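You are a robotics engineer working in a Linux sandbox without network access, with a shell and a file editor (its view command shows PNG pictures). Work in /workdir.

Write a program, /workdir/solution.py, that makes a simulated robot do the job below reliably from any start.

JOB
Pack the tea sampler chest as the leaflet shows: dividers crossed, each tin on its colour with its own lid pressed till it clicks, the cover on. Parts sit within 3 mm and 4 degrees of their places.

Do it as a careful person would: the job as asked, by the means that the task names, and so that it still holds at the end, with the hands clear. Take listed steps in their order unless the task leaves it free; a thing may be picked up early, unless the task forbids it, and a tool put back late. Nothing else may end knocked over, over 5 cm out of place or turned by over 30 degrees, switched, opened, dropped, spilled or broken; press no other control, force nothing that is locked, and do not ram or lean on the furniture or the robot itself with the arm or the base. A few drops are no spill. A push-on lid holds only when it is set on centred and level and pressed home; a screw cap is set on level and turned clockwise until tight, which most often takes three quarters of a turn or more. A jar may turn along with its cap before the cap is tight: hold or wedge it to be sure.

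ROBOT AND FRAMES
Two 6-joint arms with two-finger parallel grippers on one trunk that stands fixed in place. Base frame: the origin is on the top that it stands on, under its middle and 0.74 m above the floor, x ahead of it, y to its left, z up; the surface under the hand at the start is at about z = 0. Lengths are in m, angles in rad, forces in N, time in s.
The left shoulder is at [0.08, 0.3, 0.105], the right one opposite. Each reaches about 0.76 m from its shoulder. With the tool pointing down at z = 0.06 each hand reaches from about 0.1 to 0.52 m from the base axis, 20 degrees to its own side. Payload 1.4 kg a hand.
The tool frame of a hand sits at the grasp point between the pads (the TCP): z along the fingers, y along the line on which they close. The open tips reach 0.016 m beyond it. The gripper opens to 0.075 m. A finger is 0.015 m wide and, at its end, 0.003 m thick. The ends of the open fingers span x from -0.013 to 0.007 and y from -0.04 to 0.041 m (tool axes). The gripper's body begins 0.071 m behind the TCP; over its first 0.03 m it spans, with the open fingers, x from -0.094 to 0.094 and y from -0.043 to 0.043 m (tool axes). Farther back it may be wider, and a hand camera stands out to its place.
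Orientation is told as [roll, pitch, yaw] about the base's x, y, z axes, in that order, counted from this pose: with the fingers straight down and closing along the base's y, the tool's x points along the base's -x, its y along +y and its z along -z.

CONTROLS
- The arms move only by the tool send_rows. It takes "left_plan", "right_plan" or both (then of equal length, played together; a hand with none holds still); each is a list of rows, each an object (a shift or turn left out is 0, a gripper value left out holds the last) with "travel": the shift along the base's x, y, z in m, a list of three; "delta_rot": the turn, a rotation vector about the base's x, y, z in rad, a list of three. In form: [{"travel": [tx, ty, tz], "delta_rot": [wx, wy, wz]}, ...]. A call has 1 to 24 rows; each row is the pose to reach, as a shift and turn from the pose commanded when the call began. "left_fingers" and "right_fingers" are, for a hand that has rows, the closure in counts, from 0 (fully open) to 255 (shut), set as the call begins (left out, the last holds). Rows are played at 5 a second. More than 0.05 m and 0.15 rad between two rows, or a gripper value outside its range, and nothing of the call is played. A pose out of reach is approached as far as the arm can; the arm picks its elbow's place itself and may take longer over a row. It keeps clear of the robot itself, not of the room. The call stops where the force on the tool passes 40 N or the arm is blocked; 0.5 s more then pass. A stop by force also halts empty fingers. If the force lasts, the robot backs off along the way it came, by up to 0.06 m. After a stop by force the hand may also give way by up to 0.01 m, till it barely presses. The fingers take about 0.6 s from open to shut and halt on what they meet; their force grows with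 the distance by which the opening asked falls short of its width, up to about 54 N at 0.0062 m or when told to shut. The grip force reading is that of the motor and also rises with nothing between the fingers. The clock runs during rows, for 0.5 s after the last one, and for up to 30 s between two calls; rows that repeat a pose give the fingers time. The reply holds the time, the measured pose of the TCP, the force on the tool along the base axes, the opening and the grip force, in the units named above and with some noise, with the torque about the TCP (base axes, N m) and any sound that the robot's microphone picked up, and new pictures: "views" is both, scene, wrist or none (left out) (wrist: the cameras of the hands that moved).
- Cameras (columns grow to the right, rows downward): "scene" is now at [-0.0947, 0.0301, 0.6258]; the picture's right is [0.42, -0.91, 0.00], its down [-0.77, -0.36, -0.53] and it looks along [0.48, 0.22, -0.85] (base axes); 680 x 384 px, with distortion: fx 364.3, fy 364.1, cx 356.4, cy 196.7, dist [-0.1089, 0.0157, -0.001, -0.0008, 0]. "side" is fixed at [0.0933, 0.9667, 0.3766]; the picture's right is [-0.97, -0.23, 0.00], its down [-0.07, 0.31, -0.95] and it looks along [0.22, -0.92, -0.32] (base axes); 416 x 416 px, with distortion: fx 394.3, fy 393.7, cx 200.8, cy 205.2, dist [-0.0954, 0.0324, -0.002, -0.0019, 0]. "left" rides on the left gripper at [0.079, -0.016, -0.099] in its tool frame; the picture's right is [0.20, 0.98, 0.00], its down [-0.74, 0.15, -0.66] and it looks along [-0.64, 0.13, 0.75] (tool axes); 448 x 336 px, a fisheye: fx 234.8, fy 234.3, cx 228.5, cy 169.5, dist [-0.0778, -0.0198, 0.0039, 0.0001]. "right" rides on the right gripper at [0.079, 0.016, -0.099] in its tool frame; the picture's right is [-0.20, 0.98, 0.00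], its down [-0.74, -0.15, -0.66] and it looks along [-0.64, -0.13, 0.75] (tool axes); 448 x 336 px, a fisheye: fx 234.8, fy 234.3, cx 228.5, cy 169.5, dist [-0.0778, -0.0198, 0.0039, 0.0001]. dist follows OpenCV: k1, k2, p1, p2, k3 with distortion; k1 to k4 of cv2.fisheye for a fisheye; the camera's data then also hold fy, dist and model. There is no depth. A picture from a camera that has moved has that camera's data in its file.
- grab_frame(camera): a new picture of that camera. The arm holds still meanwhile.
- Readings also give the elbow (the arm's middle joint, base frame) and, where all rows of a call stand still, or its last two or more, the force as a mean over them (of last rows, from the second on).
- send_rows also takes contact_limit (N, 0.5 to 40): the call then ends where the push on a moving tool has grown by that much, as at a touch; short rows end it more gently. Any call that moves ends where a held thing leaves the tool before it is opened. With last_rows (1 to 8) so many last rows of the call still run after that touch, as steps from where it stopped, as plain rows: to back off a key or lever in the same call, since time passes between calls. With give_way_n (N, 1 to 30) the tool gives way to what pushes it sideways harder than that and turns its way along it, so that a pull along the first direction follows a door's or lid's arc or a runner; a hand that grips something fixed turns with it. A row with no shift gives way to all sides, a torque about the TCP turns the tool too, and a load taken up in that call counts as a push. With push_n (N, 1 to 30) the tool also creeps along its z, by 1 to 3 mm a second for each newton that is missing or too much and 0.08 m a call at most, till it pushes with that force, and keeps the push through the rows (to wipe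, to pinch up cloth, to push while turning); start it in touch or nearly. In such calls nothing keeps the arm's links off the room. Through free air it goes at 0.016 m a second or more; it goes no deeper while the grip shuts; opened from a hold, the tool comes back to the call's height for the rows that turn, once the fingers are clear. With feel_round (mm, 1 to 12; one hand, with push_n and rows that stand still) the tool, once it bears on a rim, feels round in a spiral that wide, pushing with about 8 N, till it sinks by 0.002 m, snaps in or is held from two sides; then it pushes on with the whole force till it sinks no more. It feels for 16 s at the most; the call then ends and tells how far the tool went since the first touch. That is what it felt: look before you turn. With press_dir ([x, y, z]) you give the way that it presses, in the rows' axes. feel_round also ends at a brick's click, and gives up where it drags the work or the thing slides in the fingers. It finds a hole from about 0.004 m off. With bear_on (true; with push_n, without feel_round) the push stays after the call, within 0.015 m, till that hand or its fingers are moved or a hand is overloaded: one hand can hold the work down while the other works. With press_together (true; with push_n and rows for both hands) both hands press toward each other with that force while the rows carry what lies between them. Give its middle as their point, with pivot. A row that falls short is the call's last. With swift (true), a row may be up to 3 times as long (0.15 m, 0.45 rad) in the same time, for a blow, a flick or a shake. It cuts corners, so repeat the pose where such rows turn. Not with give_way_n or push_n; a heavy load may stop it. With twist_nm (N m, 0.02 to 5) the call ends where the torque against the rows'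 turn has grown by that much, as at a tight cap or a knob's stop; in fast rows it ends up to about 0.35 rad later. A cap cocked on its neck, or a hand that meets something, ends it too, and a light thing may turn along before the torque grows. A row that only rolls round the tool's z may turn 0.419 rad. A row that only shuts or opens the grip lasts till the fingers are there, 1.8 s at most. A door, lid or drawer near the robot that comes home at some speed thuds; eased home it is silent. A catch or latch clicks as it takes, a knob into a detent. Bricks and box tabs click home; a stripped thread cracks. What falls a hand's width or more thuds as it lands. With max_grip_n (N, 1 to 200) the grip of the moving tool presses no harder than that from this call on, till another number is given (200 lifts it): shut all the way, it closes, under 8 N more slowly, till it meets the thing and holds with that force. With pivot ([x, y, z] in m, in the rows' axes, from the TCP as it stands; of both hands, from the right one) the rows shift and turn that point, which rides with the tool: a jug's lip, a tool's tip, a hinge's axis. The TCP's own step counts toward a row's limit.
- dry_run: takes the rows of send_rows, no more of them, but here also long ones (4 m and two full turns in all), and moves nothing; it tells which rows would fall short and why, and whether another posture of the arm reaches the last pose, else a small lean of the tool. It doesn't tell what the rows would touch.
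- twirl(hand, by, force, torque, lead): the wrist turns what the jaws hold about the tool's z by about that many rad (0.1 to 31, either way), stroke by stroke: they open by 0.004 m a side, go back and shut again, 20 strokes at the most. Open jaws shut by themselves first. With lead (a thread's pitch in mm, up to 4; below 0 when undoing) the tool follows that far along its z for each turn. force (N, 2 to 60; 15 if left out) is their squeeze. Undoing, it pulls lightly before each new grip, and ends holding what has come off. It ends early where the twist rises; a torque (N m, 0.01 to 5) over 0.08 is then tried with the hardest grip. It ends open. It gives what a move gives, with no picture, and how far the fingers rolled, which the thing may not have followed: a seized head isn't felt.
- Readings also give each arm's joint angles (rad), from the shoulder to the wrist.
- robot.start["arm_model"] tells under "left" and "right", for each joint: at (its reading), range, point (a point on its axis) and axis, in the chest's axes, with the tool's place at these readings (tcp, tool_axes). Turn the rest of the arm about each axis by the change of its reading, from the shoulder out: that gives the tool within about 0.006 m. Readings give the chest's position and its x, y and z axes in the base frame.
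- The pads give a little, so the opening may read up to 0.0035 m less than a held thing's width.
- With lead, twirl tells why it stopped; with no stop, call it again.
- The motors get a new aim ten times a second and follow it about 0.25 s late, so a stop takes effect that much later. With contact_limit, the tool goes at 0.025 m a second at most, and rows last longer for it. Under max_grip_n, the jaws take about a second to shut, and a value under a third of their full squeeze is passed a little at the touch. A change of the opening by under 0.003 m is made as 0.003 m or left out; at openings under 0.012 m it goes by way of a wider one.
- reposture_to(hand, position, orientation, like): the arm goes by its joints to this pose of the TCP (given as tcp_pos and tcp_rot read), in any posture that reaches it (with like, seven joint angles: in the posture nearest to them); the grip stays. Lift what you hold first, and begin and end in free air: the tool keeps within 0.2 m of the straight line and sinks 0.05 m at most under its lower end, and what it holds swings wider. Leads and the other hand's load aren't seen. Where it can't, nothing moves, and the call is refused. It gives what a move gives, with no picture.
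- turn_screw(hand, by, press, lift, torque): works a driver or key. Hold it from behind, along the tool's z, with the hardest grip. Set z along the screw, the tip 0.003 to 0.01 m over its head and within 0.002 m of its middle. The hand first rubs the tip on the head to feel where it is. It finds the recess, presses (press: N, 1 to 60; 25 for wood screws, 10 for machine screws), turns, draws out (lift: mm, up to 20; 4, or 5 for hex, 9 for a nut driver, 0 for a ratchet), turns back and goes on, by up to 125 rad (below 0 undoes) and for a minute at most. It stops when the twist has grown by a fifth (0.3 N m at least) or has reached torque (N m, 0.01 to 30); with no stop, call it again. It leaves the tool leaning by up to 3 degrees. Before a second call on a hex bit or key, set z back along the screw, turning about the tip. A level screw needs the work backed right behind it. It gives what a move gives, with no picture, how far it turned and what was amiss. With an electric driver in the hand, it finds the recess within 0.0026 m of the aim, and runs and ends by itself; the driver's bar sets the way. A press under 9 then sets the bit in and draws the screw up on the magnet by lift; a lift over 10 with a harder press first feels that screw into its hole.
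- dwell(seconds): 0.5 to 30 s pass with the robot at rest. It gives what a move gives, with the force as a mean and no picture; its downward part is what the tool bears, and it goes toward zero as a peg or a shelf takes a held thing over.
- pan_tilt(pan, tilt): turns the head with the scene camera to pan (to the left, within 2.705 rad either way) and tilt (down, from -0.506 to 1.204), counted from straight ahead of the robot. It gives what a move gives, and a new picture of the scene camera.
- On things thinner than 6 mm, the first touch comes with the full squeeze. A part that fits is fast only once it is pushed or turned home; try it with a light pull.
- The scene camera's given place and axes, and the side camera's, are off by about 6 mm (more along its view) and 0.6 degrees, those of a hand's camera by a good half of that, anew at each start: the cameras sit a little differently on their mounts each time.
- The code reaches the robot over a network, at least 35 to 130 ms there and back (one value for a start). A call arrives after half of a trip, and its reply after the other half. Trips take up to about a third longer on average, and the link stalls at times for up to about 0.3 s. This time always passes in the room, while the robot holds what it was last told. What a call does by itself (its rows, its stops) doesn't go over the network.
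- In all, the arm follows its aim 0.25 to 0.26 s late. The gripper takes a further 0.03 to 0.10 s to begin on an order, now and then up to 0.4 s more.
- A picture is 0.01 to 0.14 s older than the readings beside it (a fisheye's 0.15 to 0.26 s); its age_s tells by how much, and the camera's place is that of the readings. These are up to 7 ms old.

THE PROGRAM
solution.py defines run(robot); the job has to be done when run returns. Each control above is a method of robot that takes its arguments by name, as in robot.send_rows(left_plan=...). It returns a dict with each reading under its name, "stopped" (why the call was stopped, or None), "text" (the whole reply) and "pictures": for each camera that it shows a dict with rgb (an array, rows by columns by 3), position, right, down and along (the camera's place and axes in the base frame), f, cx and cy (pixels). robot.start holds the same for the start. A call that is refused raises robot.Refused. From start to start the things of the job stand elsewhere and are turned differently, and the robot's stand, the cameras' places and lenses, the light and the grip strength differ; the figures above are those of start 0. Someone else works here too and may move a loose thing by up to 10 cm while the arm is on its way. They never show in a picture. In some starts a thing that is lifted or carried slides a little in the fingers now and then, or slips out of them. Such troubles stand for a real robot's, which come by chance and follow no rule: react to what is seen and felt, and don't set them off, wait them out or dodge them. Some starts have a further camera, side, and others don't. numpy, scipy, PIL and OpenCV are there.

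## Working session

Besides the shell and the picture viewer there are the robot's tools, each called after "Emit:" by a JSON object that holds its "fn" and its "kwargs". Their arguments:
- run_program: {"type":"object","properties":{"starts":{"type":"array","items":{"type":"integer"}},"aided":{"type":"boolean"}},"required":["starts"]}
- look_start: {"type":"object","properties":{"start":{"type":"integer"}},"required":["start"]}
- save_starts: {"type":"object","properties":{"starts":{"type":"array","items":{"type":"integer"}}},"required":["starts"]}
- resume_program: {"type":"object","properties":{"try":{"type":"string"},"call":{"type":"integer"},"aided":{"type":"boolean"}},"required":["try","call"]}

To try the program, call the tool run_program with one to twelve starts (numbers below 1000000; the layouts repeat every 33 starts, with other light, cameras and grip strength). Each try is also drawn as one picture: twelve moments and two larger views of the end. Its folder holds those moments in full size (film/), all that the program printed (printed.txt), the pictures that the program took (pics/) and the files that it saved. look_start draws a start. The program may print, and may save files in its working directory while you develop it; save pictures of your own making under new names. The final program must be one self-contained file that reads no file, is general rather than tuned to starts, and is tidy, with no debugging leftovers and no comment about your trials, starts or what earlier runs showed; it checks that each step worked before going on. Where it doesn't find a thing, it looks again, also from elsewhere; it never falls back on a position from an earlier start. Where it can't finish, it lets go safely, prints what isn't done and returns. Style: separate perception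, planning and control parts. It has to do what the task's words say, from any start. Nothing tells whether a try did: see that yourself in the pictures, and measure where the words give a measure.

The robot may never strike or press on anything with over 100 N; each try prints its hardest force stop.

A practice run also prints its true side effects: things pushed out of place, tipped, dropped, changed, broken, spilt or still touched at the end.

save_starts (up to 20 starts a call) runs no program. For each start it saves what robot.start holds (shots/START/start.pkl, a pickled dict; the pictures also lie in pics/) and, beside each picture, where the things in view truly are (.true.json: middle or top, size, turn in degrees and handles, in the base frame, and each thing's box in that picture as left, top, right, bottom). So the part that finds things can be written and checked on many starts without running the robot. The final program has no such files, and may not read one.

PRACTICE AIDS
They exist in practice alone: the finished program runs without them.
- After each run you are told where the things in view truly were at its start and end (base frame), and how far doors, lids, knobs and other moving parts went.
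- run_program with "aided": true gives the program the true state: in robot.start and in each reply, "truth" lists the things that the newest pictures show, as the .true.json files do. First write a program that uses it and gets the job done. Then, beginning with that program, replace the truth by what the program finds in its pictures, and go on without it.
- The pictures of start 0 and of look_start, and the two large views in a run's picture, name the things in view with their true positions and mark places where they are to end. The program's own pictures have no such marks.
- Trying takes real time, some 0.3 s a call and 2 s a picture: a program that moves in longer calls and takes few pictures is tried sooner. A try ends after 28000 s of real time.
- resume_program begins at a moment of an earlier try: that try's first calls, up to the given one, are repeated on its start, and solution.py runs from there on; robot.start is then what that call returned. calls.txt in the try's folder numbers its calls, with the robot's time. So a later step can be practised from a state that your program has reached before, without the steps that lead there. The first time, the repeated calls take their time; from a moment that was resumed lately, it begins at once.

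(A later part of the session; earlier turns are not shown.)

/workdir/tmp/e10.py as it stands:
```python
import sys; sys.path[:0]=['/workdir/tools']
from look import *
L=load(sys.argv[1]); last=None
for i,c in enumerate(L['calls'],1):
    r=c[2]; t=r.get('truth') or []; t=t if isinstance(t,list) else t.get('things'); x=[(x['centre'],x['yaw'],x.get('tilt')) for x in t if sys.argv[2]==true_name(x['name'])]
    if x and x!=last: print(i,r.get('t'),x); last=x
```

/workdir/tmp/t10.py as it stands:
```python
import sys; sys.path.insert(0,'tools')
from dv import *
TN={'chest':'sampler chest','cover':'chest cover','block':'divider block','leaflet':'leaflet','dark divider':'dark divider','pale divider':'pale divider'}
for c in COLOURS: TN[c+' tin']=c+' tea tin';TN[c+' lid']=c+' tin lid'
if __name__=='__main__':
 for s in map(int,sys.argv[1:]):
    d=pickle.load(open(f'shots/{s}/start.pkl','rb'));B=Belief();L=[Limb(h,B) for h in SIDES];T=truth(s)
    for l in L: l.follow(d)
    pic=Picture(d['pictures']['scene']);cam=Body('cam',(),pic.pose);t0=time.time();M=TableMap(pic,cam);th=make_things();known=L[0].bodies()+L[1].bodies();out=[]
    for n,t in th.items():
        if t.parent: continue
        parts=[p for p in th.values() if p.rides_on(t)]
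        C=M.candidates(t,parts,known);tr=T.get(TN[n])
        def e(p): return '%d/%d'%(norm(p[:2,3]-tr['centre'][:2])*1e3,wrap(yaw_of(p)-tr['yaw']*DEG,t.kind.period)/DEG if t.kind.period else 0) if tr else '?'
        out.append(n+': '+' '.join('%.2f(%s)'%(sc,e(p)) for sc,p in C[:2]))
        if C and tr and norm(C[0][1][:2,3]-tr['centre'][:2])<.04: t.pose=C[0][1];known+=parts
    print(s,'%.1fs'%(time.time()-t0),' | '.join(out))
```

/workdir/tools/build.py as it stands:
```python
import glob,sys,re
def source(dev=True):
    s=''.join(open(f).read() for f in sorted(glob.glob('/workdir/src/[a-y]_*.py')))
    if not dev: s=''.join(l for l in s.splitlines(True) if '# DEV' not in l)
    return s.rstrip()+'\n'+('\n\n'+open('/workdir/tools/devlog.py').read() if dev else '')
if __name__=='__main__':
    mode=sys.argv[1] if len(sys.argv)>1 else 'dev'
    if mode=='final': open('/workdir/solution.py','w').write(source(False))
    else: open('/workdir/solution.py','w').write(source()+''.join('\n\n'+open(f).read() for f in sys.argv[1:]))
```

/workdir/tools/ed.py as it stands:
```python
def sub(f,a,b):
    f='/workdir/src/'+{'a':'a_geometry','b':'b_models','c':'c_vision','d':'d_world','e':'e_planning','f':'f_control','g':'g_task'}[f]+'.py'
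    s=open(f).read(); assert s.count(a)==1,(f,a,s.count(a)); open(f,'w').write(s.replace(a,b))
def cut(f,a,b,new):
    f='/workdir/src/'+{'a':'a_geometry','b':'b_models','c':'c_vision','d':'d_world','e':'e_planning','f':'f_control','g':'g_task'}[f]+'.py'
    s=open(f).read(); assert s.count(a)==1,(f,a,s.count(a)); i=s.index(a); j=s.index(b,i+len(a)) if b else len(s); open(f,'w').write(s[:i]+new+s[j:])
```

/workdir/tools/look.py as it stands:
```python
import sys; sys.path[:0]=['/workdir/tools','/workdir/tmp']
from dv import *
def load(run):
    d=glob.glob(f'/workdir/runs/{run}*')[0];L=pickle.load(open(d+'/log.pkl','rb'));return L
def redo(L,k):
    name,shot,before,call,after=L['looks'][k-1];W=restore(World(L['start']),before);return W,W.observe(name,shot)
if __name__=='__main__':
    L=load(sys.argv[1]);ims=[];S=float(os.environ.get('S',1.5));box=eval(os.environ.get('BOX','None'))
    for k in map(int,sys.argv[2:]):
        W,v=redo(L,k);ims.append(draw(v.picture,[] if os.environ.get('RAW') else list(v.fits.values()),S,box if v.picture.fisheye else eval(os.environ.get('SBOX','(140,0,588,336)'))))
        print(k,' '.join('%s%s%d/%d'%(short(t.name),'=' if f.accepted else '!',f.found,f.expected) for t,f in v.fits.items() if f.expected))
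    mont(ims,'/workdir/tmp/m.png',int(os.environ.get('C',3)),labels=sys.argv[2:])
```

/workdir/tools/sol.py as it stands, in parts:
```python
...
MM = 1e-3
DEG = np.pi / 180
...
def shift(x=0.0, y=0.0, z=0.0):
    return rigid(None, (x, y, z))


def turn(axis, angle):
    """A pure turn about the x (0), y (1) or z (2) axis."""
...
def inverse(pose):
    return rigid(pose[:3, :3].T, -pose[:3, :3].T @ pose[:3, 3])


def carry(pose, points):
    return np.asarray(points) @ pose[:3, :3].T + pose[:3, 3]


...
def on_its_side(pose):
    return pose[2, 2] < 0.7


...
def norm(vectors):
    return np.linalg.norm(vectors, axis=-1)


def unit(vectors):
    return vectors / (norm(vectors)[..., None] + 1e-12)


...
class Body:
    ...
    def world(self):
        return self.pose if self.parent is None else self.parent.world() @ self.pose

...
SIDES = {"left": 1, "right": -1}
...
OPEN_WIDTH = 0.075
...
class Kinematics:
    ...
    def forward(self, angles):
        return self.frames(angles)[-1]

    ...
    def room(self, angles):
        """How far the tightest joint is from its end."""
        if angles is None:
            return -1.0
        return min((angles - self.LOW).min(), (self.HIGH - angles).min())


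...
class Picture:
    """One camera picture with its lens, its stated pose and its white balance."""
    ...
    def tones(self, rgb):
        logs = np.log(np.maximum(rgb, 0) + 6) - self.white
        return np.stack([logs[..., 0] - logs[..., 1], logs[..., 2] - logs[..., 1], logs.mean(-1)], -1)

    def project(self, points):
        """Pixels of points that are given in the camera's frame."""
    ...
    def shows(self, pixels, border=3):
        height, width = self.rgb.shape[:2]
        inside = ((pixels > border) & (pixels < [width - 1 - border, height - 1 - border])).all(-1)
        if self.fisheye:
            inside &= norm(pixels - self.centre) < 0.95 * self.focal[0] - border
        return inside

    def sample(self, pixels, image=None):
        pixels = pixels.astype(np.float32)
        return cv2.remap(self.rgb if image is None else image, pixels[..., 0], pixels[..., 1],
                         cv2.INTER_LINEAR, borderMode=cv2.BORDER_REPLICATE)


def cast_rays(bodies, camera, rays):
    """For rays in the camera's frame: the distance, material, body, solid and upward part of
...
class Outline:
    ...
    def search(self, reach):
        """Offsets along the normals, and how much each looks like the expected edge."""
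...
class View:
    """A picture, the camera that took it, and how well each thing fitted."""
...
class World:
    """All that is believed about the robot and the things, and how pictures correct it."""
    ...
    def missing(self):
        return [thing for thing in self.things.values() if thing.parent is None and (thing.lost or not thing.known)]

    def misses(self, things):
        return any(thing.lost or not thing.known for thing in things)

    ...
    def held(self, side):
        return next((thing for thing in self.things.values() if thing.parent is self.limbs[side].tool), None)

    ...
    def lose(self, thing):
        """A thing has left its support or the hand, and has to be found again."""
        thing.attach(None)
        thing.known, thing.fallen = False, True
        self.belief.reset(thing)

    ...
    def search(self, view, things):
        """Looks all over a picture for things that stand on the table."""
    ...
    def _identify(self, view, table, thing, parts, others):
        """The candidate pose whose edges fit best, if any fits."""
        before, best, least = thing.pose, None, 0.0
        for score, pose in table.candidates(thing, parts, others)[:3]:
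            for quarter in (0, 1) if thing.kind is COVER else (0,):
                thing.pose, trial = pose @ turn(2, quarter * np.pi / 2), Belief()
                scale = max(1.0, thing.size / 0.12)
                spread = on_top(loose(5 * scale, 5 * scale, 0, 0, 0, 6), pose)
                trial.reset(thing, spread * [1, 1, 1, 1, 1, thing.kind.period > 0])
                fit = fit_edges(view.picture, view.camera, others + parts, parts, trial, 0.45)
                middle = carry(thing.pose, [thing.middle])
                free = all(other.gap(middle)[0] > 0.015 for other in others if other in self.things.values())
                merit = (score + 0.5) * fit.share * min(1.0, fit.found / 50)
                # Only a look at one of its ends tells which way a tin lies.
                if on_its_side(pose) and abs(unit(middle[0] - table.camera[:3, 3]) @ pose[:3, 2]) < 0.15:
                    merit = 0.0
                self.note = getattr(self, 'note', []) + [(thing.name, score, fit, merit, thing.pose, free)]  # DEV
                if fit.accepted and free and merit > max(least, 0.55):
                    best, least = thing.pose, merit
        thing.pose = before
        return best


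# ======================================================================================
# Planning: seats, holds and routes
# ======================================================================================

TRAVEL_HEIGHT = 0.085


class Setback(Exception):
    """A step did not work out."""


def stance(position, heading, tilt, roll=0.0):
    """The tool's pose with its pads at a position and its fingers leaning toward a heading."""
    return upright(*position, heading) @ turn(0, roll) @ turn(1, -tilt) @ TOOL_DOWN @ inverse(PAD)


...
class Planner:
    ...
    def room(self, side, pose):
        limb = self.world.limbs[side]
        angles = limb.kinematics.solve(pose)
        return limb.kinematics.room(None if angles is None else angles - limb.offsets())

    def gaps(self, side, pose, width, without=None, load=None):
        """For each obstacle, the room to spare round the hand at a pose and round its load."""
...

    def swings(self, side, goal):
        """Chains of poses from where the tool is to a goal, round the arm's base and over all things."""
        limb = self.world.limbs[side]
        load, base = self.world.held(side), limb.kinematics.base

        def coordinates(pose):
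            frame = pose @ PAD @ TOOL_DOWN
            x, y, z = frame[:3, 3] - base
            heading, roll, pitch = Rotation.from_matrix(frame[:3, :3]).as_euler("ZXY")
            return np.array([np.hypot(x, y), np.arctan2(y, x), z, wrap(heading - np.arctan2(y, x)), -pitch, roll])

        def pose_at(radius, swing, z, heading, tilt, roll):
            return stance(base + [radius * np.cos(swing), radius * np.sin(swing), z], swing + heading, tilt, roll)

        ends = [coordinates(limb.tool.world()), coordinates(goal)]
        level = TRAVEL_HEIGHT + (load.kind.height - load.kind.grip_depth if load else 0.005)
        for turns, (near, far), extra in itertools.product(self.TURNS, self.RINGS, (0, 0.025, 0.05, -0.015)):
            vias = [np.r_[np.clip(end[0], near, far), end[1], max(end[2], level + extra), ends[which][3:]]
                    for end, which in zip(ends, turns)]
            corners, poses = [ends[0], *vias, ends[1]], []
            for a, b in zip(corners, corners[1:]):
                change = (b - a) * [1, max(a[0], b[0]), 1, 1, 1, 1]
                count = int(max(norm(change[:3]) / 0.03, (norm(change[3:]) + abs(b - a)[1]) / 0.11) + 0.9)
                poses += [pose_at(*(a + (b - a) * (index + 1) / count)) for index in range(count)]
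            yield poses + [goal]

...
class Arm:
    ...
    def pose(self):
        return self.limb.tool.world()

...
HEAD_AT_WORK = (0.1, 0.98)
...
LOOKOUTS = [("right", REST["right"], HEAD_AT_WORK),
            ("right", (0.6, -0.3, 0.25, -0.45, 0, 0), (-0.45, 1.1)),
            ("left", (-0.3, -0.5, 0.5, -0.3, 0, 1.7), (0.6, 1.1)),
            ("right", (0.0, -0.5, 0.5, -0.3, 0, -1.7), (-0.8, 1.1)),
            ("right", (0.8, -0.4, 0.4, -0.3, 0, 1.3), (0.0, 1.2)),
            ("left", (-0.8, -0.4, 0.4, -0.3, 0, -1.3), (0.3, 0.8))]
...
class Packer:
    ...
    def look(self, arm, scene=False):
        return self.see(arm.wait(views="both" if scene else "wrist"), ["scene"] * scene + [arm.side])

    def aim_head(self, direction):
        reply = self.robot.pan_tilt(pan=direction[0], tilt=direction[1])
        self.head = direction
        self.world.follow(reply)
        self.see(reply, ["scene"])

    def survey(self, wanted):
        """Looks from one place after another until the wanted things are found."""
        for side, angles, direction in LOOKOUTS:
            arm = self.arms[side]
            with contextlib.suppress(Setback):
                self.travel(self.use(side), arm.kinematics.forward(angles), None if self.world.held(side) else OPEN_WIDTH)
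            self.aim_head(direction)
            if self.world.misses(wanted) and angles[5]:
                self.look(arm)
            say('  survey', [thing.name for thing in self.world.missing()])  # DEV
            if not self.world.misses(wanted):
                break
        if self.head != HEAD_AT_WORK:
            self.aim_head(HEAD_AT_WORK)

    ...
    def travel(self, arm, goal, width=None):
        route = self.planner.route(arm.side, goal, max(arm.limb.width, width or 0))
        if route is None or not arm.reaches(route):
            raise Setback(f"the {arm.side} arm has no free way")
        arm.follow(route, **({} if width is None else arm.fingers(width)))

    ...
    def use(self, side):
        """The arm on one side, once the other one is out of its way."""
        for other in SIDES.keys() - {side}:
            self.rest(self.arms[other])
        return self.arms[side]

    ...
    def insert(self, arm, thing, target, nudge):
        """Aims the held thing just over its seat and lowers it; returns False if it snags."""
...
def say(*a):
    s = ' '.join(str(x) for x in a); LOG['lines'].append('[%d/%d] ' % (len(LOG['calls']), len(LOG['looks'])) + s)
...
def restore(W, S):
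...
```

```bash
cd /workdir && cat > tmp/x6.py <<'E'
import sys; sys.path.insert(0,'tools')
from ed import *
sub('d','''                # Only a look at one of its ends tells which way a tin lies.
                if on_its_side(pose) and abs(unit(middle[0] - table.camera[:3, 3]) @ pose[:3, 2]) < 0.15:
                    merit = 0.0
''','''                if on_its_side(pose) and not self._orient(view, thing, others + parts):
                    merit = 0.0
''')
sub('d','''        thing.pose = before
        return best
''','''        thing.pose = before
        return best

    def _orient(self, view, tin, bodies):
        """A lying tin's label looks the same either way round. This turns the tin's mouth to the camera
        if the picture is dark there, else away from it; it returns False if the picture cannot tell."""
        camera, (label, _, mouth) = view.camera.world(), tin.solids
        reverse = shift(z=label.low + label.high) @ turn(0, np.pi)
        facing = unit(carry(inverse(tin.pose), camera[:3, 3]) - tin.middle)[2]
        tin.pose = tin.pose @ reverse if facing < 0 else tin.pose
        points = carry(inverse(camera) @ tin.pose, np.vstack([mouth.wire * [0.3, 0.3, 1], mouth.wire * [0.7, 0.7, 1]]))
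        pixels = view.picture.project(points)
        clear = view.picture.shows(pixels) & (cast_rays(bodies, camera, unit(points))[0] > norm(points) - 5 * MM)
        dark = np.mean(view.picture.tones(view.picture.sample(pixels[None]))[0, :, 2] < -0.6)
        self.seen = getattr(self, 'seen', []) + [(facing, clear.mean(), dark, np.median(view.picture.tones(view.picture.sample(pixels[None]))[0], 0))]  # DEV
        tin.pose = tin.pose @ reverse if dark < 0.5 else tin.pose
        return abs(facing) > 0.25 and clear.mean() > 0.8 and abs(dark - 0.5) > 0.25
''')
E
python3 tmp/x6.py; cat > tmp/t12.py <<'E'
import sys; sys.path[:0]=['/workdir/tools']
from look import *
def tr(c):
    t=c[2].get('truth') or []; return t if isinstance(t,list) else t.get('things',[])
for run,name in (('023_start44','green'),('025_start40','green'),('025_start46','blue'),('026_start40','blue'),('026_start74','yellow')):
    L=load(run); last=None;cnt=0
    for k,(n,shot,bf,call,af) in enumerate(L['looks'],1):
        t=[x for x in tr(L['calls'][call-1]) if name+' tea' in x['name']] if call else []
        if not t or abs(t[0].get('tilt',0)-90)>3 or t[0]['centre'][2]>.03: continue
        t=t[0]; cnt=cnt+1 if last==t['centre'] else 0; last=t['centre']
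        if cnt>10: continue
        if 'leftfoot' not in af['nodes']: continue
        W=restore(World(L['start']),af); th=W.things[name+' tin']
        if th.parent is not None: continue
        W.lose(th)
        v=View(Picture(shot),W.limbs[n].camera if n in SIDES else W.head_camera); t0=time.time(); W.search(v,[th]); dt=time.time()-t0
        def d(p): return '%s %s'%((carry(p,[0,0,.029])-t['centre'])[:2].round(3)*1000,'up' if p[2,2]>.7 else 'az%.0f'%(np.arctan2(p[1,2],p[0,2])/DEG))
        print(run,k,n[:2],d(th.pose) if th.known else '-','|',' ; '.join('%.2f %d/%d m%.2f'%(s,f.found,f.expected,m) for _,s,f,m,p,fr in getattr(W,'note',[]) if f.accepted),'|',' ; '.join('%.2f c%.1f d%.2f %s'%x for x in getattr(W,'seen',[])[:2]))
E
python3 tmp/t12.py
```

```text
025_start40 56 sc [-1. -2.] az-80 | 0.65 91/96 m1.09 ; 0.65 92/96 m1.10 ; 0.63 92/96 m1.08 | -0.34 c1.0 d0.00 [ 0.01 -0.04 -0.33] ; -0.33 c1.0 d0.00 [ 0.01 -0.04 -0.33]
025_start40 57 sc - |  | -0.55 c1.0 d0.00 [-0.01 -0.   -0.35] ; -0.59 c1.0 d0.00 [-0.01 -0.01 -0.36]
025_start40 58 sc [-1. -2.] az-80 | 0.66 94/96 m1.13 ; 0.65 93/96 m1.11 ; 0.63 94/96 m1.11 | -0.37 c1.0 d0.00 [ 0.01 -0.03 -0.31] ; -0.37 c1.0 d0.00 [ 0.01 -0.03 -0.31]
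025_start40 59 le - |  | 
025_start40 60 sc [-1. -2.] az-80 | 0.66 91/98 m1.07 ; 0.65 92/98 m1.08 ; 0.62 91/98 m1.04 | -0.27 c1.0 d0.00 [ 0.01 -0.03 -0.29] ; -0.27 c1.0 d0.00 [ 0.01 -0.03 -0.29]
025_start40 61 ri - | 0.41 42/47 m0.00 | 0.09 c0.5 d0.00 [-0.01  0.   -0.17] ; -0.08 c0.0 d0.00 [-0.51 -0.43 -0.37]
025_start40 62 sc - | 0.28 19/42 m0.00 | -0.61 c1.0 d0.00 [-0.01 -0.01 -0.25] ; 0.10 c1.0 d0.00 [ 0.01 -0.05 -0.38]
025_start40 63 ri - | 0.65 85/98 m0.00 ; 0.64 85/98 m0.00 ; 0.62 85/98 m0.00 | -0.26 c0.0 d1.00 [-0.04 -0.   -0.97] ; -0.26 c0.0 d1.00 [-0.04 -0.   -0.96]
025_start40 64 sc [-2. -0.] az-80 | 0.67 93/96 m1.13 ; 0.66 93/96 m1.13 ; 0.66 93/95 m1.13 | -0.35 c1.0 d0.00 [ 0.01 -0.07 -0.46] ; -0.35 c1.0 d0.00 [ 0.01 -0.07 -0.46]
025_start40 65 le [-0. -2.] az-77 | 0.58 36/46 m0.61 ; 0.57 31/47 m0.44 ; 0.54 36/43 m0.63 | -0.89 c1.0 d0.00 [ 0.01 -0.05 -0.3 ] ; -0.90 c1.0 d0.00 [ 0.01 -0.06 -0.3 ]
025_start40 66 sc [-1. -0.] az-80 | 0.64 93/96 m1.11 ; 0.64 93/96 m1.11 ; 0.64 93/96 m1.11 | -0.33 c1.0 d0.00 [ 0.   -0.04 -0.34] ; -0.33 c1.0 d0.00 [ 0.   -0.04 -0.34]
025_start46 60 sc [-1.  1.] az-75 | 0.63 95/96 m1.12 ; 0.63 93/96 m1.09 ; 0.62 93/96 m1.08 | -0.38 c1.0 d0.00 [-0.01 -0.01 -0.3 ] ; -0.37 c1.0 d0.00 [-0.01 -0.02 -0.3 ]
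025_start46 61 sc - |  | 
025_start46 62 sc [1. 0.] az-76 | 0.64 94/96 m1.12 ; 0.64 94/96 m1.12 ; 0.63 94/96 m1.11 | -0.40 c1.0 d0.00 [-0.01 -0.02 -0.27] ; -0.40 c1.0 d0.00 [-0.01 -0.02 -0.27]
025_start46 63 le - |  | 
025_start46 64 sc [ 1. -0.] az-76 | 0.61 91/96 m1.05 ; 0.60 91/96 m1.05 ; 0.60 92/96 m1.06 | -0.30 c1.0 d0.00 [-0.01 -0.01 -0.16] ; -0.30 c1.0 d0.00 [-0.   -0.01 -0.16]
025_start46 65 ri - |  | 
025_start46 66 sc [1. 0.] az-76 | 0.64 94/96 m1.11 ; 0.64 93/96 m1.10 ; 0.63 93/96 m1.09 | -0.36 c1.0 d0.00 [ 0.   -0.   -0.22] ; -0.36 c1.0 d0.00 [ 0.   -0.   -0.22]
025_start46 67 ri - |  | 
025_start46 68 sc [1. 0.] az-76 | 0.65 89/94 m1.09 ; 0.65 89/94 m1.09 ; 0.63 89/94 m1.07 | -0.38 c1.0 d0.03 [ 0.   -0.02 -0.38] ; -0.38 c1.0 d0.03 [ 0.   -0.02 -0.38]
025_start46 69 le [ 3. -4.] az-78 | 0.59 65/77 m0.92 ; 0.58 67/77 m0.94 ; 0.57 63/77 m0.87 | -0.87 c1.0 d0.00 [ 0.01 -0.04 -0.25] ; -0.87 c1.0 d0.00 [ 0.01 -0.04 -0.25]
025_start46 70 sc [1. 1.] az-76 | 0.64 92/96 m1.09 ; 0.63 92/96 m1.08 ; 0.62 92/96 m1.08 | -0.37 c1.0 d0.00 [-0.   -0.01 -0.33] ; -0.37 c1.0 d0.00 [-0.   -0.01 -0.33]
026_start40 62 sc [-1. -0.] az99 | 0.65 93/99 m1.08 ; 0.63 93/99 m1.06 ; 0.62 93/99 m1.06 | -0.33 c1.0 d0.84 [ 0.08 -0.08 -1.15] ; -0.33 c1.0 d0.84 [ 0.08 -0.08 -1.15]
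026_start40 63 sc [-1. -0.] az99 | 0.64 88/97 m1.04 ; 0.62 88/97 m1.01 ; 0.60 88/97 m1.00 | -0.33 c1.0 d0.85 [ 0.08 -0.08 -1.18] ; -0.33 c1.0 d0.85 [ 0.08 -0.08 -1.18]
026_start40 64 ri - | 0.58 51/95 m0.00 ; 0.56 103/131 m0.00 ; 0.55 49/95 m0.00 | 0.01 c0.0 d0.00 [ 0.01 -0.02 -0.34] ; -0.15 c0.5 d0.00 [-0.02  0.04 -0.42]
026_start40 65 ri - | 0.55 49/94 m0.00 ; 0.54 91/100 m0.00 ; 0.54 47/94 m0.00 | -0.12 c0.0 d0.02 [ 0.01 -0.03 -0.28] ; 0.13 c0.4 d0.00 [-0.01  0.02 -0.43]
026_start40 66 ri - | 0.56 47/95 m0.00 ; 0.55 50/94 m0.00 ; 0.55 53/94 m0.00 | 0.04 c0.0 d0.44 [ 0.01 -0.02 -0.35] ; -0.11 c0.0 d0.35 [ 0.01 -0.02 -0.22]
026_start74 39 sc [4. 1.] az33 | 0.67 90/92 m1.14 ; 0.66 90/92 m1.14 ; 0.65 90/92 m1.13 | -0.48 c1.0 d0.00 [-0.   -0.04 -0.37] ; -0.48 c1.0 d0.00 [ 0.   -0.04 -0.37]
026_start74 40 sc [4. 1.] az32 | 0.68 68/69 m1.16 ; 0.67 68/69 m1.15 ; 0.67 68/69 m1.15 | -0.49 c0.9 d0.00 [ 0.01 -0.03 -0.38] ; -0.48 c0.9 d0.00 [ 0.01 -0.03 -0.37]
026_start74 41 ri [4. 1.] az33 | 0.65 93/94 m1.13 ; 0.65 93/94 m1.13 ; 0.64 93/94 m1.13 | -0.50 c1.0 d0.00 [-0.   -0.   -0.22] ; -0.50 c1.0 d0.00 [-0.   -0.   -0.22]
026_start74 42 ri [5. 1.] az33 | 0.74 88/90 m1.21 ; 0.71 88/90 m1.18 ; 0.68 88/90 m1.16 | -0.67 c1.0 d0.00 [ 0.01 -0.04 -0.17] ; -0.67 c1.0 d0.00 [ 0.01 -0.04 -0.17]
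026_start74 43 ri [4. 1.] az34 | 0.64 75/87 m0.99 ; 0.64 75/87 m0.98 ; 0.63 75/87 m0.98 | -0.76 c1.0 d0.00 [ 0.01 -0.05 -0.16] ; -0.76 c1.0 d0.00 [ 0.01 -0.06 -0.16]
026_start74 49 ri [6. 2.] az131 | 0.61 84/90 m0.00 ; 0.59 86/90 m1.04 ; 0.58 86/90 m1.03 | -0.61 c1.0 d0.25 [ 0.02 -0.04 -0.43] ; -0.61 c1.0 d0.25 [ 0.02 -0.04 -0.43]
026_start74 50 sc - |  | 0.09 c1.0 d0.00 [-0.   -0.03 -0.32] ; -0.46 c1.0 d0.00 [-0.01 -0.02 -0.15]
026_start74 51 le [6. 1.] az131 | 0.59 94/101 m1.01 | -0.79 c0.9 d0.00 [-0.   -0.02  0.01] ; -0.79 c0.8 d0.00 [-0.   -0.02 -0.02]
026_start74 52 le - |  | 
026_start74 53 le - |  | 
026_start74 55 sc [6. 2.] az172 | 0.59 93/94 m1.08 ; 0.59 93/94 m1.08 ; 0.59 93/94 m1.08 | -0.41 c1.0 d0.98 [ 0.09 -0.07 -1.19] ; -0.41 c1.0 d0.98 [ 0.09 -0.07 -1.19]
026_start74 56 sc [6. 2.] az172 | 0.58 92/94 m1.05 ; 0.57 92/94 m1.05 ; 0.56 92/94 m1.04 | -0.41 c1.0 d0.98 [ 0.09 -0.07 -1.2 ] ; -0.41 c1.0 d0.98 [ 0.09 -0.07 -1.2 ]
026_start74 57 ri - | 0.58 48/94 m0.00 ; 0.58 51/94 m0.00 ; 0.58 93/95 m0.00 | 0.02 c0.0 d0.00 [-0.01 -0.   -0.1 ] ; -0.08 c0.0 d0.00 [-0.01 -0.   -0.1 ]
026_start74 58 ri - | 0.61 49/94 m0.00 ; 0.59 51/95 m0.00 ; 0.59 49/94 m0.00 | -0.11 c0.0 d0.00 [-0.  -0.  -0.1] ; 0.04 c0.0 d0.00 [-0.01 -0.01 -0.11]
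026_start74 59 ri - | 0.57 54/94 m0.00 ; 0.56 55/94 m0.00 ; 0.55 55/94 m0.00 | 0.04 c0.0 d0.04 [-0.   -0.01 -0.12] ; 0.04 c0.0 d0.05 [-0.   -0.01 -0.12]
```

```bash
cd /workdir && cat > tmp/x7.py <<'E'
import sys; sys.path.insert(0,'tools')
from ed import *
sub('d','''        dark = np.mean(view.picture.tones(view.picture.sample(pixels[None]))[0, :, 2] < -0.6)
        self.seen = getattr(self, 'seen', []) + [(facing, clear.mean(), dark, np.median(view.picture.tones(view.picture.sample(pixels[None]))[0], 0))]  # DEV
''','''        dark = np.mean(view.picture.tones(view.picture.sample(pixels[None]))[..., 2] < -0.7)
''')
sub('e','''    def swings(self, side, goal):''','''    def vantages(self, thing):
        """Arms and tool poses for looking from several sides at the place where a thing was last seen."""
        place = thing.world()[:3, 3] * [1, 1, 0]
        for spin, side in itertools.product((0, 60 * DEG, -60 * DEG), SIDES):
            x, y, _ = place - self.world.limbs[side].kinematics.base
            pose = shift(*place) @ turn(2, np.arctan2(y, x) + spin) @ stance((-0.04, 0, 0.13), 0, 15 * DEG)
            if self.room(side, pose) > 0.1 and self.gaps(side, pose, OPEN_WIDTH).min() > self.GOOD_GAP:
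                yield side, pose

    def swings(self, side, goal):''')
cut('g','''        for side, angles, direction in LOOKOUTS:''','''            say('  survey',''','''        places = [(side, self.arms[side].kinematics.forward(angles), direction) for side, angles, direction in LOOKOUTS]
        places[1:1] = [(*vantage, HEAD_AT_WORK) for thing in self.world.missing() if thing.fallen and thing in wanted
                       for vantage in self.planner.vantages(thing)]
        for side, pose, direction in places:
            with contextlib.suppress(Setback):
                self.travel(self.use(side), pose, None if self.world.held(side) else OPEN_WIDTH)
            self.aim_head(direction)
            if self.world.misses(wanted):
                self.look(self.arms[side])
''')
E
python3 tmp/x7.py; grep -v ' home \|lower' runs/026_start46/notes.txt | sed -n '/yellow tin/,$p' | grep -v 'look\|push' | cut -c1-180 | head -120
```

```text
[105/38] yellow tin left 20 2.6 seat [ 0.  0. 42.] 0 0
[113/42]   grip miss [ 0.4  0.4 -2.4  0.2  0.   0. ]
[116/43]       truth yt [-0.  -1.5  0.3] yaw 0 tilt 0/1
[119/45]       truth yt [ 0.3 -0.9 -0.6] yaw 0 tilt 0/0
[122/46]       truth yt [ 0.6 -0.2  0.6] yaw 0 tilt 0/0
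[124/47]       truth yt [ 0.8 -0.9 -0.2] yaw 0 tilt 0/0
[124/47]   aim [-0.6  0.7 36. ] [-0.5  0.6 34.8  0.2  0.2  0.1]
[130/48]       truth yt [-0.6 -0.5 -0.1] yaw 0 tilt 0/0
[130/48]   set [0.4 0.2 0.4] [ 0.3  1.  -0.1  0.3  0.1  0.2]
[132/49]       truth yt [-0.2 -0.4 -0.1] yaw 0 tilt 0/1
[132/49]   set [ 0.4  0.  -0.2] [ 0.8  0.1 -0.1  0.4 -0.2  0.1]
[132/49]   down [ 0.8  0.1 -0.1  0.4 -0.2  0.1]
[136/50]   left [ 0.9  0.6  0.   0.   0.  -0. ] False
[136/50] green tin left 10 2.0 seat [-0.  0. 42.] 0 0
[144/54]   grip miss [ 0.8  0.4  0.5 -0.2 -0.6 -0.1]
[147/55]       truth gt [0.2 0.5 0.4] yaw 0 tilt 0/1
[150/57]       truth gt [-0.2 -0.3 -0.4] yaw 0 tilt 1/1
[153/58]       truth gt [ 0.8 -0.7  0.5] yaw 0 tilt 0/1
[157/59]       truth gt [-0.4  0.5 -0.3] yaw 0 tilt 0/1
[157/59]   aim [-0.9  0.7 36. ] [-1.4  1.1 35.7 -0.   0.2  0.1]
[160/60]       truth gt [0.1 0.1 0.2] yaw 0 tilt 0/1
[160/60]   aim [ 0.5 -0.1 37. ] [ 0.1 -0.3 37.2 -0.1  0.1 -0. ]
[164/61]       truth gt [-0.6 -0.  -0.9] yaw 0 tilt 0/1
[164/61]   set [ 0.5 -0.4  1.1] [ 0.5 -0.5  1.1 -0.1  0.1 -0.1]
[164/61]   down [ 0.5 -0.5  1.1 -0.1  0.1 -0.1]
[168/62]   left [-0.2 -0.7  0.   0.   0.  -0. ] False
[168/62] blue tin right 30 4.1 seat [ 0.  0. 42.] 0 0
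[178/66]   grip miss [-0.8 -0.8 -1.4 -0.2  0.1  0.1]
[181/67]       truth bt [ 1.9 -2.3 -0.5] yaw 0 tilt 0/0
[184/69]       truth bt [ 0.3 -0.3 -0. ] yaw 0 tilt 1/1
[187/70]       truth bt [ 0.4 -0.3 -0.9] yaw 0 tilt 1/1
[189/71]       truth bt [ 0.  -0.2 -0.8] yaw 0 tilt 0/1
[189/71]   aim [ 0.5 -0.5 35.4] [ 0.2 -0.4 35.2 -0.4 -0.   0.1]
[193/72]       truth bt [-0.   0.4 -0.4] yaw 0 tilt 0/0
[193/72]   set [ 0.1 -0.7 -0.6] [ 0.2 -0.7 -0.4 -0.2 -0.2  0.1]
[193/72]   down [ 0.2 -0.7 -0.4 -0.2 -0.2  0.1]
[197/73]   left [-0.4 -1.3  0.   0.   0.  -0. ] False
[197/73] red lid left 10 0.9 seat [ 0.  -0.   6.5] 0 0
[208/77]   grip miss [ 0.1 -0.3 -0.9  0.1  0.   0.3]
[211/78]       truth rl [ 0.1 -0.1 -0.6] yaw 0 tilt 1/0
[214/80]       truth rl [-1.   0.1 -0.3] yaw 0 tilt 1/1
[217/81]       truth rl [-0.9 -0.3  0.4] yaw 0 tilt 0/0
[220/82]       truth rl [-0.8 -0.3 -0.3] yaw 0 tilt 0/0
[220/82]   aim [ 0.2  0.2 13.7] [ 0.2  0.2 13.6 -0.1  0.1 -0.1]
[222/82]   down [ 0.4  0.2  0.5 -0.1  0.1 -0.1]
[226/83]   left [-0.  -0.   1.2 -0.   0.2 -0. ] False
[240/84]       TEXT heard: snap
[243/85]   pressed True [-0.6 -0.5  0. ] [-0.  -0.  47.5]
[243/85] yellow lid left 20 0.5 seat [0.  0.  6.5] 0 0
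[251/89]   grip miss [ 0.5 -0.7  0.3 -0.2 -0.1 -0.1]
[254/90]       truth yl [ 0.9 -0.1 -0. ] yaw 0 tilt 0/0
[257/92]       truth yl [-0.7 -0.3  0.2] yaw 0 tilt 1/1
[260/93]       truth yl [ 0.1 -0.2 -0.1] yaw 0 tilt 0/0
[266/94]       truth yl [-0.7  0.2  0.1] yaw 0 tilt 0/0
[266/94]   aim [-0.6 -0.  12.4] [-1.  -0.1 12.   0.2  0.2 -0.3]
[269/95]       truth yl [-0.4  0.4  0.4] yaw 0 tilt 0/0
[269/95]   aim [ 0.3 -0.3 13.3] [ 0.4  0.1 13.3  0.2  0.1 -0.2]
[271/95]   down [-0.1  0.3  0.4 -0.  -0.3 -0.2]
[275/96]   left [ 0.  -0.   1.   0.2  0.3  0. ] False
[289/97]       TEXT heard: snap
[292/98]   pressed True [0.6 0.7 0. ] [-0.   0.  47.5]
[292/98] green lid right 30 2.6 seat [0.  0.  6.5] 0 0
[299/100]       dry right hand would fall short: row 3, 4, 5 (row 3: the arm would meet the robot's body; short by 0.016 m and 0.0 rad; another posture of the arm reaches
[299/100] SETBACK The green lid the right arm cannot get down to it
[299/100] green lid right 30 3.6 seat [0.  0.  6.5] 0 0
[307/104]   grip miss [ 0.9  0.3 -0.2 -0.  -0.1  0.3]
[310/105]       truth gl [ 0.8 -0.6  0.6] yaw 0 tilt 1/1
[313/107]       truth gl [-1.2 -0.5  0.5] yaw 0 tilt 1/1
[316/108]       truth gl [-0.8 -0.9 -0.2] yaw 0 tilt 1/1
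[321/109]       truth gl [-0.4 -0.7 -0.1] yaw 0 tilt 0/0
[321/109]   aim [ 0.2 -0.4 13.9] [-0.3 -0.3 13.8  0.2 -0.   0.3]
[323/109]   down [-0.3 -0.3  0.4  0.   0.1  0.3]
[327/110]   left [-0.  -0.   1.4 -0.1  0.1 -0. ] False
[341/111]       TEXT heard: snap
[344/112]   pressed True [-0.1 -0.5  0. ] [-0.  -0.  47.7]
[344/112] blue lid left 20 0.9 seat [0.  0.  6.5] 0 0
[352/116]   grip miss [ 0.3 -0.9  0.8 -0.3  0.  -0.1]
[355/117]       truth bl [-0.2 -0.4  0.1] yaw 0 tilt 0/0
[358/119]       truth bl [ 0.1 -0.2 -0.3] yaw 0 tilt 0/0
[361/120]       truth bl [-0.4 -0.6 -0.1] yaw 0 tilt 0/0
[363/121]       truth bl [-1.  -0.6 -0.1] yaw 0 tilt 1/0
[363/121]   aim [ 0.5 -0.  12.9] [ 0.7  0.1 12.8  0.5  0.4  0.4]
[365/121]   down [0.8 0.1 0.4 0.4 0.3 0.4]
[369/122]   left [ 0.  -0.   0.9  0.1  0.1 -0. ] False
[380/123]       TEXT heard: snap
[383/124]   pressed True [-1. -1.  0.] [-0.  -0.  47.7]
[383/124] cover left 20 0.3 seat [-0.  0. 60.] 0 0
[391/128]   grip miss [ 0.5 -0.6  0.5  0.3  0.2  0.2]
[394/130]       truth cov [-1.1 -0.4 -0.1] yaw -0 tilt 1/1
[397/132]       truth cov [-0.1 -0.4 -0.2] yaw 1 tilt 1/1
[400/134]       truth cov [-0.3 -0.3 -0.8] yaw 0 tilt 1/0
[408/136]       truth cov [-0.  -0.8 -0.3] yaw 0 tilt 0/1
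[408/136]   aim [ 0.3 -0.1 17.1] [ 0.1  0.2 16.7 -0.1 -0.2 -0.1]
[410/136]   down [-0.6  0.5 -0.3 -0.1 -0.2 -0.1]
[414/138]   left [-0.6  0.7  0.   0.   0.  -0.2] False
```

```bash
cd /workdir && cat tmp/e1.py; python3 tmp/e10.py 026_start46 "yellow tin"; python3 tmp/e10.py 026_start46 "yellow lid"; python3 tmp/e10.py 026_start46 "chest"; python3 tmp/e1.py 026_start46
```

```text
# per tin: estimate vs truth at stages
import sys; sys.path[:0]=['/workdir/tools']
from look import *
def tr(r):
    t=r.get('truth',[]); t=t if isinstance(t,list) else t.get('things',[])
    return {true_name(x['name']):x for x in t}
for d in sorted(glob.glob('/workdir/runs/%s*'%sys.argv[1])):
    L=pickle.load(open(d+'/log.pkl','rb')); T=tr(L['start']); ci=0; prev={}; ev={c:[] for c in COLOURS}
    for k,(name,shot,before,call,after) in enumerate(L['looks'],1):
        while ci<call: T.update(tr(L['calls'][ci][2])); ci+=1
        for col in COLOURS:
            p,par,fl=after['nodes'][col+' tin']; lp,lpar,lfl=after['nodes'][col+' lid']
            st=(par=='chest',lpar==col+' tin',lfl['clicked'],after['nodes']['cover'][1] is not None)
            if st!=prev.get(col) and st[0]:
                c=T['chest']; C=upright(*c['centre'][:2],0,c['yaw']*DEG)
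                t=carry(inverse(C),T[col+' tin']['centre'])[:2]/MM-SPOTS[col]; e=p[:2,3]/MM-SPOTS[col]
                ev[col].append('%s e(%4.1f %4.1f) t(%4.1f %4.1f)'%('TLPC'[sum(st)-1],*e,*t))
            prev[col]=st
    for c in COLOURS:
        if ev[c]: print(d[-2:],c[0],' '.join(ev[c]))
1 None [([0.286, -0.033, 0.029], -24.0, 0)]
114 172.5 [([0.287, -0.032, 0.029], -24.0, 0)]
115 175.1 [([0.285, -0.03, 0.113], -24.0, 1)]
118 178.7 [([0.371, 0.133, 0.116], -5.0, 0)]
121 181.3 [([0.372, 0.133, 0.082], -5.0, 0)]
122 182.1 [([0.372, 0.133, 0.08], -4.0, 0)]
123 183.7 [([0.371, 0.133, 0.073], -5.0, 1)]
124 184.4 [([0.371, 0.133, 0.072], -5.0, 0)]
125 186.1 [([0.371, 0.133, 0.063], -5.0, 1)]
126 188.3 [([0.371, 0.133, 0.041], -5.0, 1)]
127 189.6 [([0.371, 0.133, 0.037], -5.0, 1)]
128 191.0 [([0.373, 0.132, 0.037], -5.0, 0)]
129 192.3 [([0.372, 0.133, 0.037], -5.0, 0)]
130 193.1 [([0.373, 0.133, 0.037], -5.0, 0)]
131 194.7 [([0.373, 0.132, 0.037], -5.0, 0)]
132 195.4 [([0.373, 0.132, 0.037], -5.0, 1)]
134 197.6 [([0.374, 0.133, 0.037], -5.0, 0)]
1 None [([0.275, -0.155, 0.008], 170.0, 0)]
252 352.7 [([0.274, -0.155, 0.008], 170.0, 0)]
253 355.2 [([0.274, -0.154, 0.096], 170.0, 0)]
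254 356.0 [([0.274, -0.155, 0.096], 170.0, 0)]
256 359.8 [([0.374, 0.132, 0.099], -170.0, 1)]
259 362.2 [([0.373, 0.132, 0.084], -170.0, 0)]
261 364.6 [([0.374, 0.132, 0.077], -170.0, 0)]
262 365.9 [([0.374, 0.132, 0.074], -170.0, 0)]
263 367.3 [([0.374, 0.132, 0.076], -170.0, 0)]
264 368.7 [([0.372, 0.132, 0.076], -170.0, 0)]
265 370.0 [([0.373, 0.132, 0.075], -170.0, 0)]
267 372.4 [([0.374, 0.132, 0.076], -170.0, 0)]
270 376.1 [([0.373, 0.133, 0.067], -170.0, 0)]
271 377.3 [([0.373, 0.133, 0.064], -170.0, 0)]
272 378.1 [([0.374, 0.133, 0.064], -170.0, 0)]
285 391.1 [([0.374, 0.133, 0.063], -170.0, 0)]
289 393.1 [([0.373, 0.133, 0.062], -170.0, 0)]
290 394.5 [([0.374, 0.133, 0.062], -170.0, 0)]
291 395.9 [([0.374, 0.133, 0.063], -170.0, 0)]
1 None [([0.339, 0.162, 0.021], -86.0, 0)]
46 r T e( 0.6 -0.2) t(-0.1  0.6) L e( 0.4  0.0) t(-0.1  0.6) P e( 0.5 -0.6) t(-0.1  0.6) C e( 0.2 -0.4) t(-0.1  0.6)
46 y T e(-0.5  0.9) t(-1.4  2.1) L e(-0.6  1.1) t(-1.4  2.1) P e(-0.7  0.6) t(-1.4  2.1) C e(-1.0  0.9) t(-1.4  2.1)
46 g T e( 0.7 -0.3) t( 0.5 -0.1) L e( 0.6 -0.4) t( 0.5 -0.1) P e( 0.5 -0.1) t( 0.5 -0.1) C e( 0.9 -0.1) t( 0.5 -0.1)
46 b T e( 1.3 -0.5) t( 1.2  0.3) L e( 0.8 -0.8) t( 1.2  0.3) P e( 1.0 -1.1) t( 1.2  0.3) C e( 1.2 -0.6) t( 1.2  0.3)
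```

```bash
cd /workdir && python3 tools/build.py && python3 tmp/p1.py 20 2>&1 | tail -3
```

```text
20 5s ddL50/10 pale divider:NONE rtL40/6 ytR30/4 gtL30/4 btL30/4 rlL40/4 ylR30/2 glL30/2 blL20/2 cover:NONE
```

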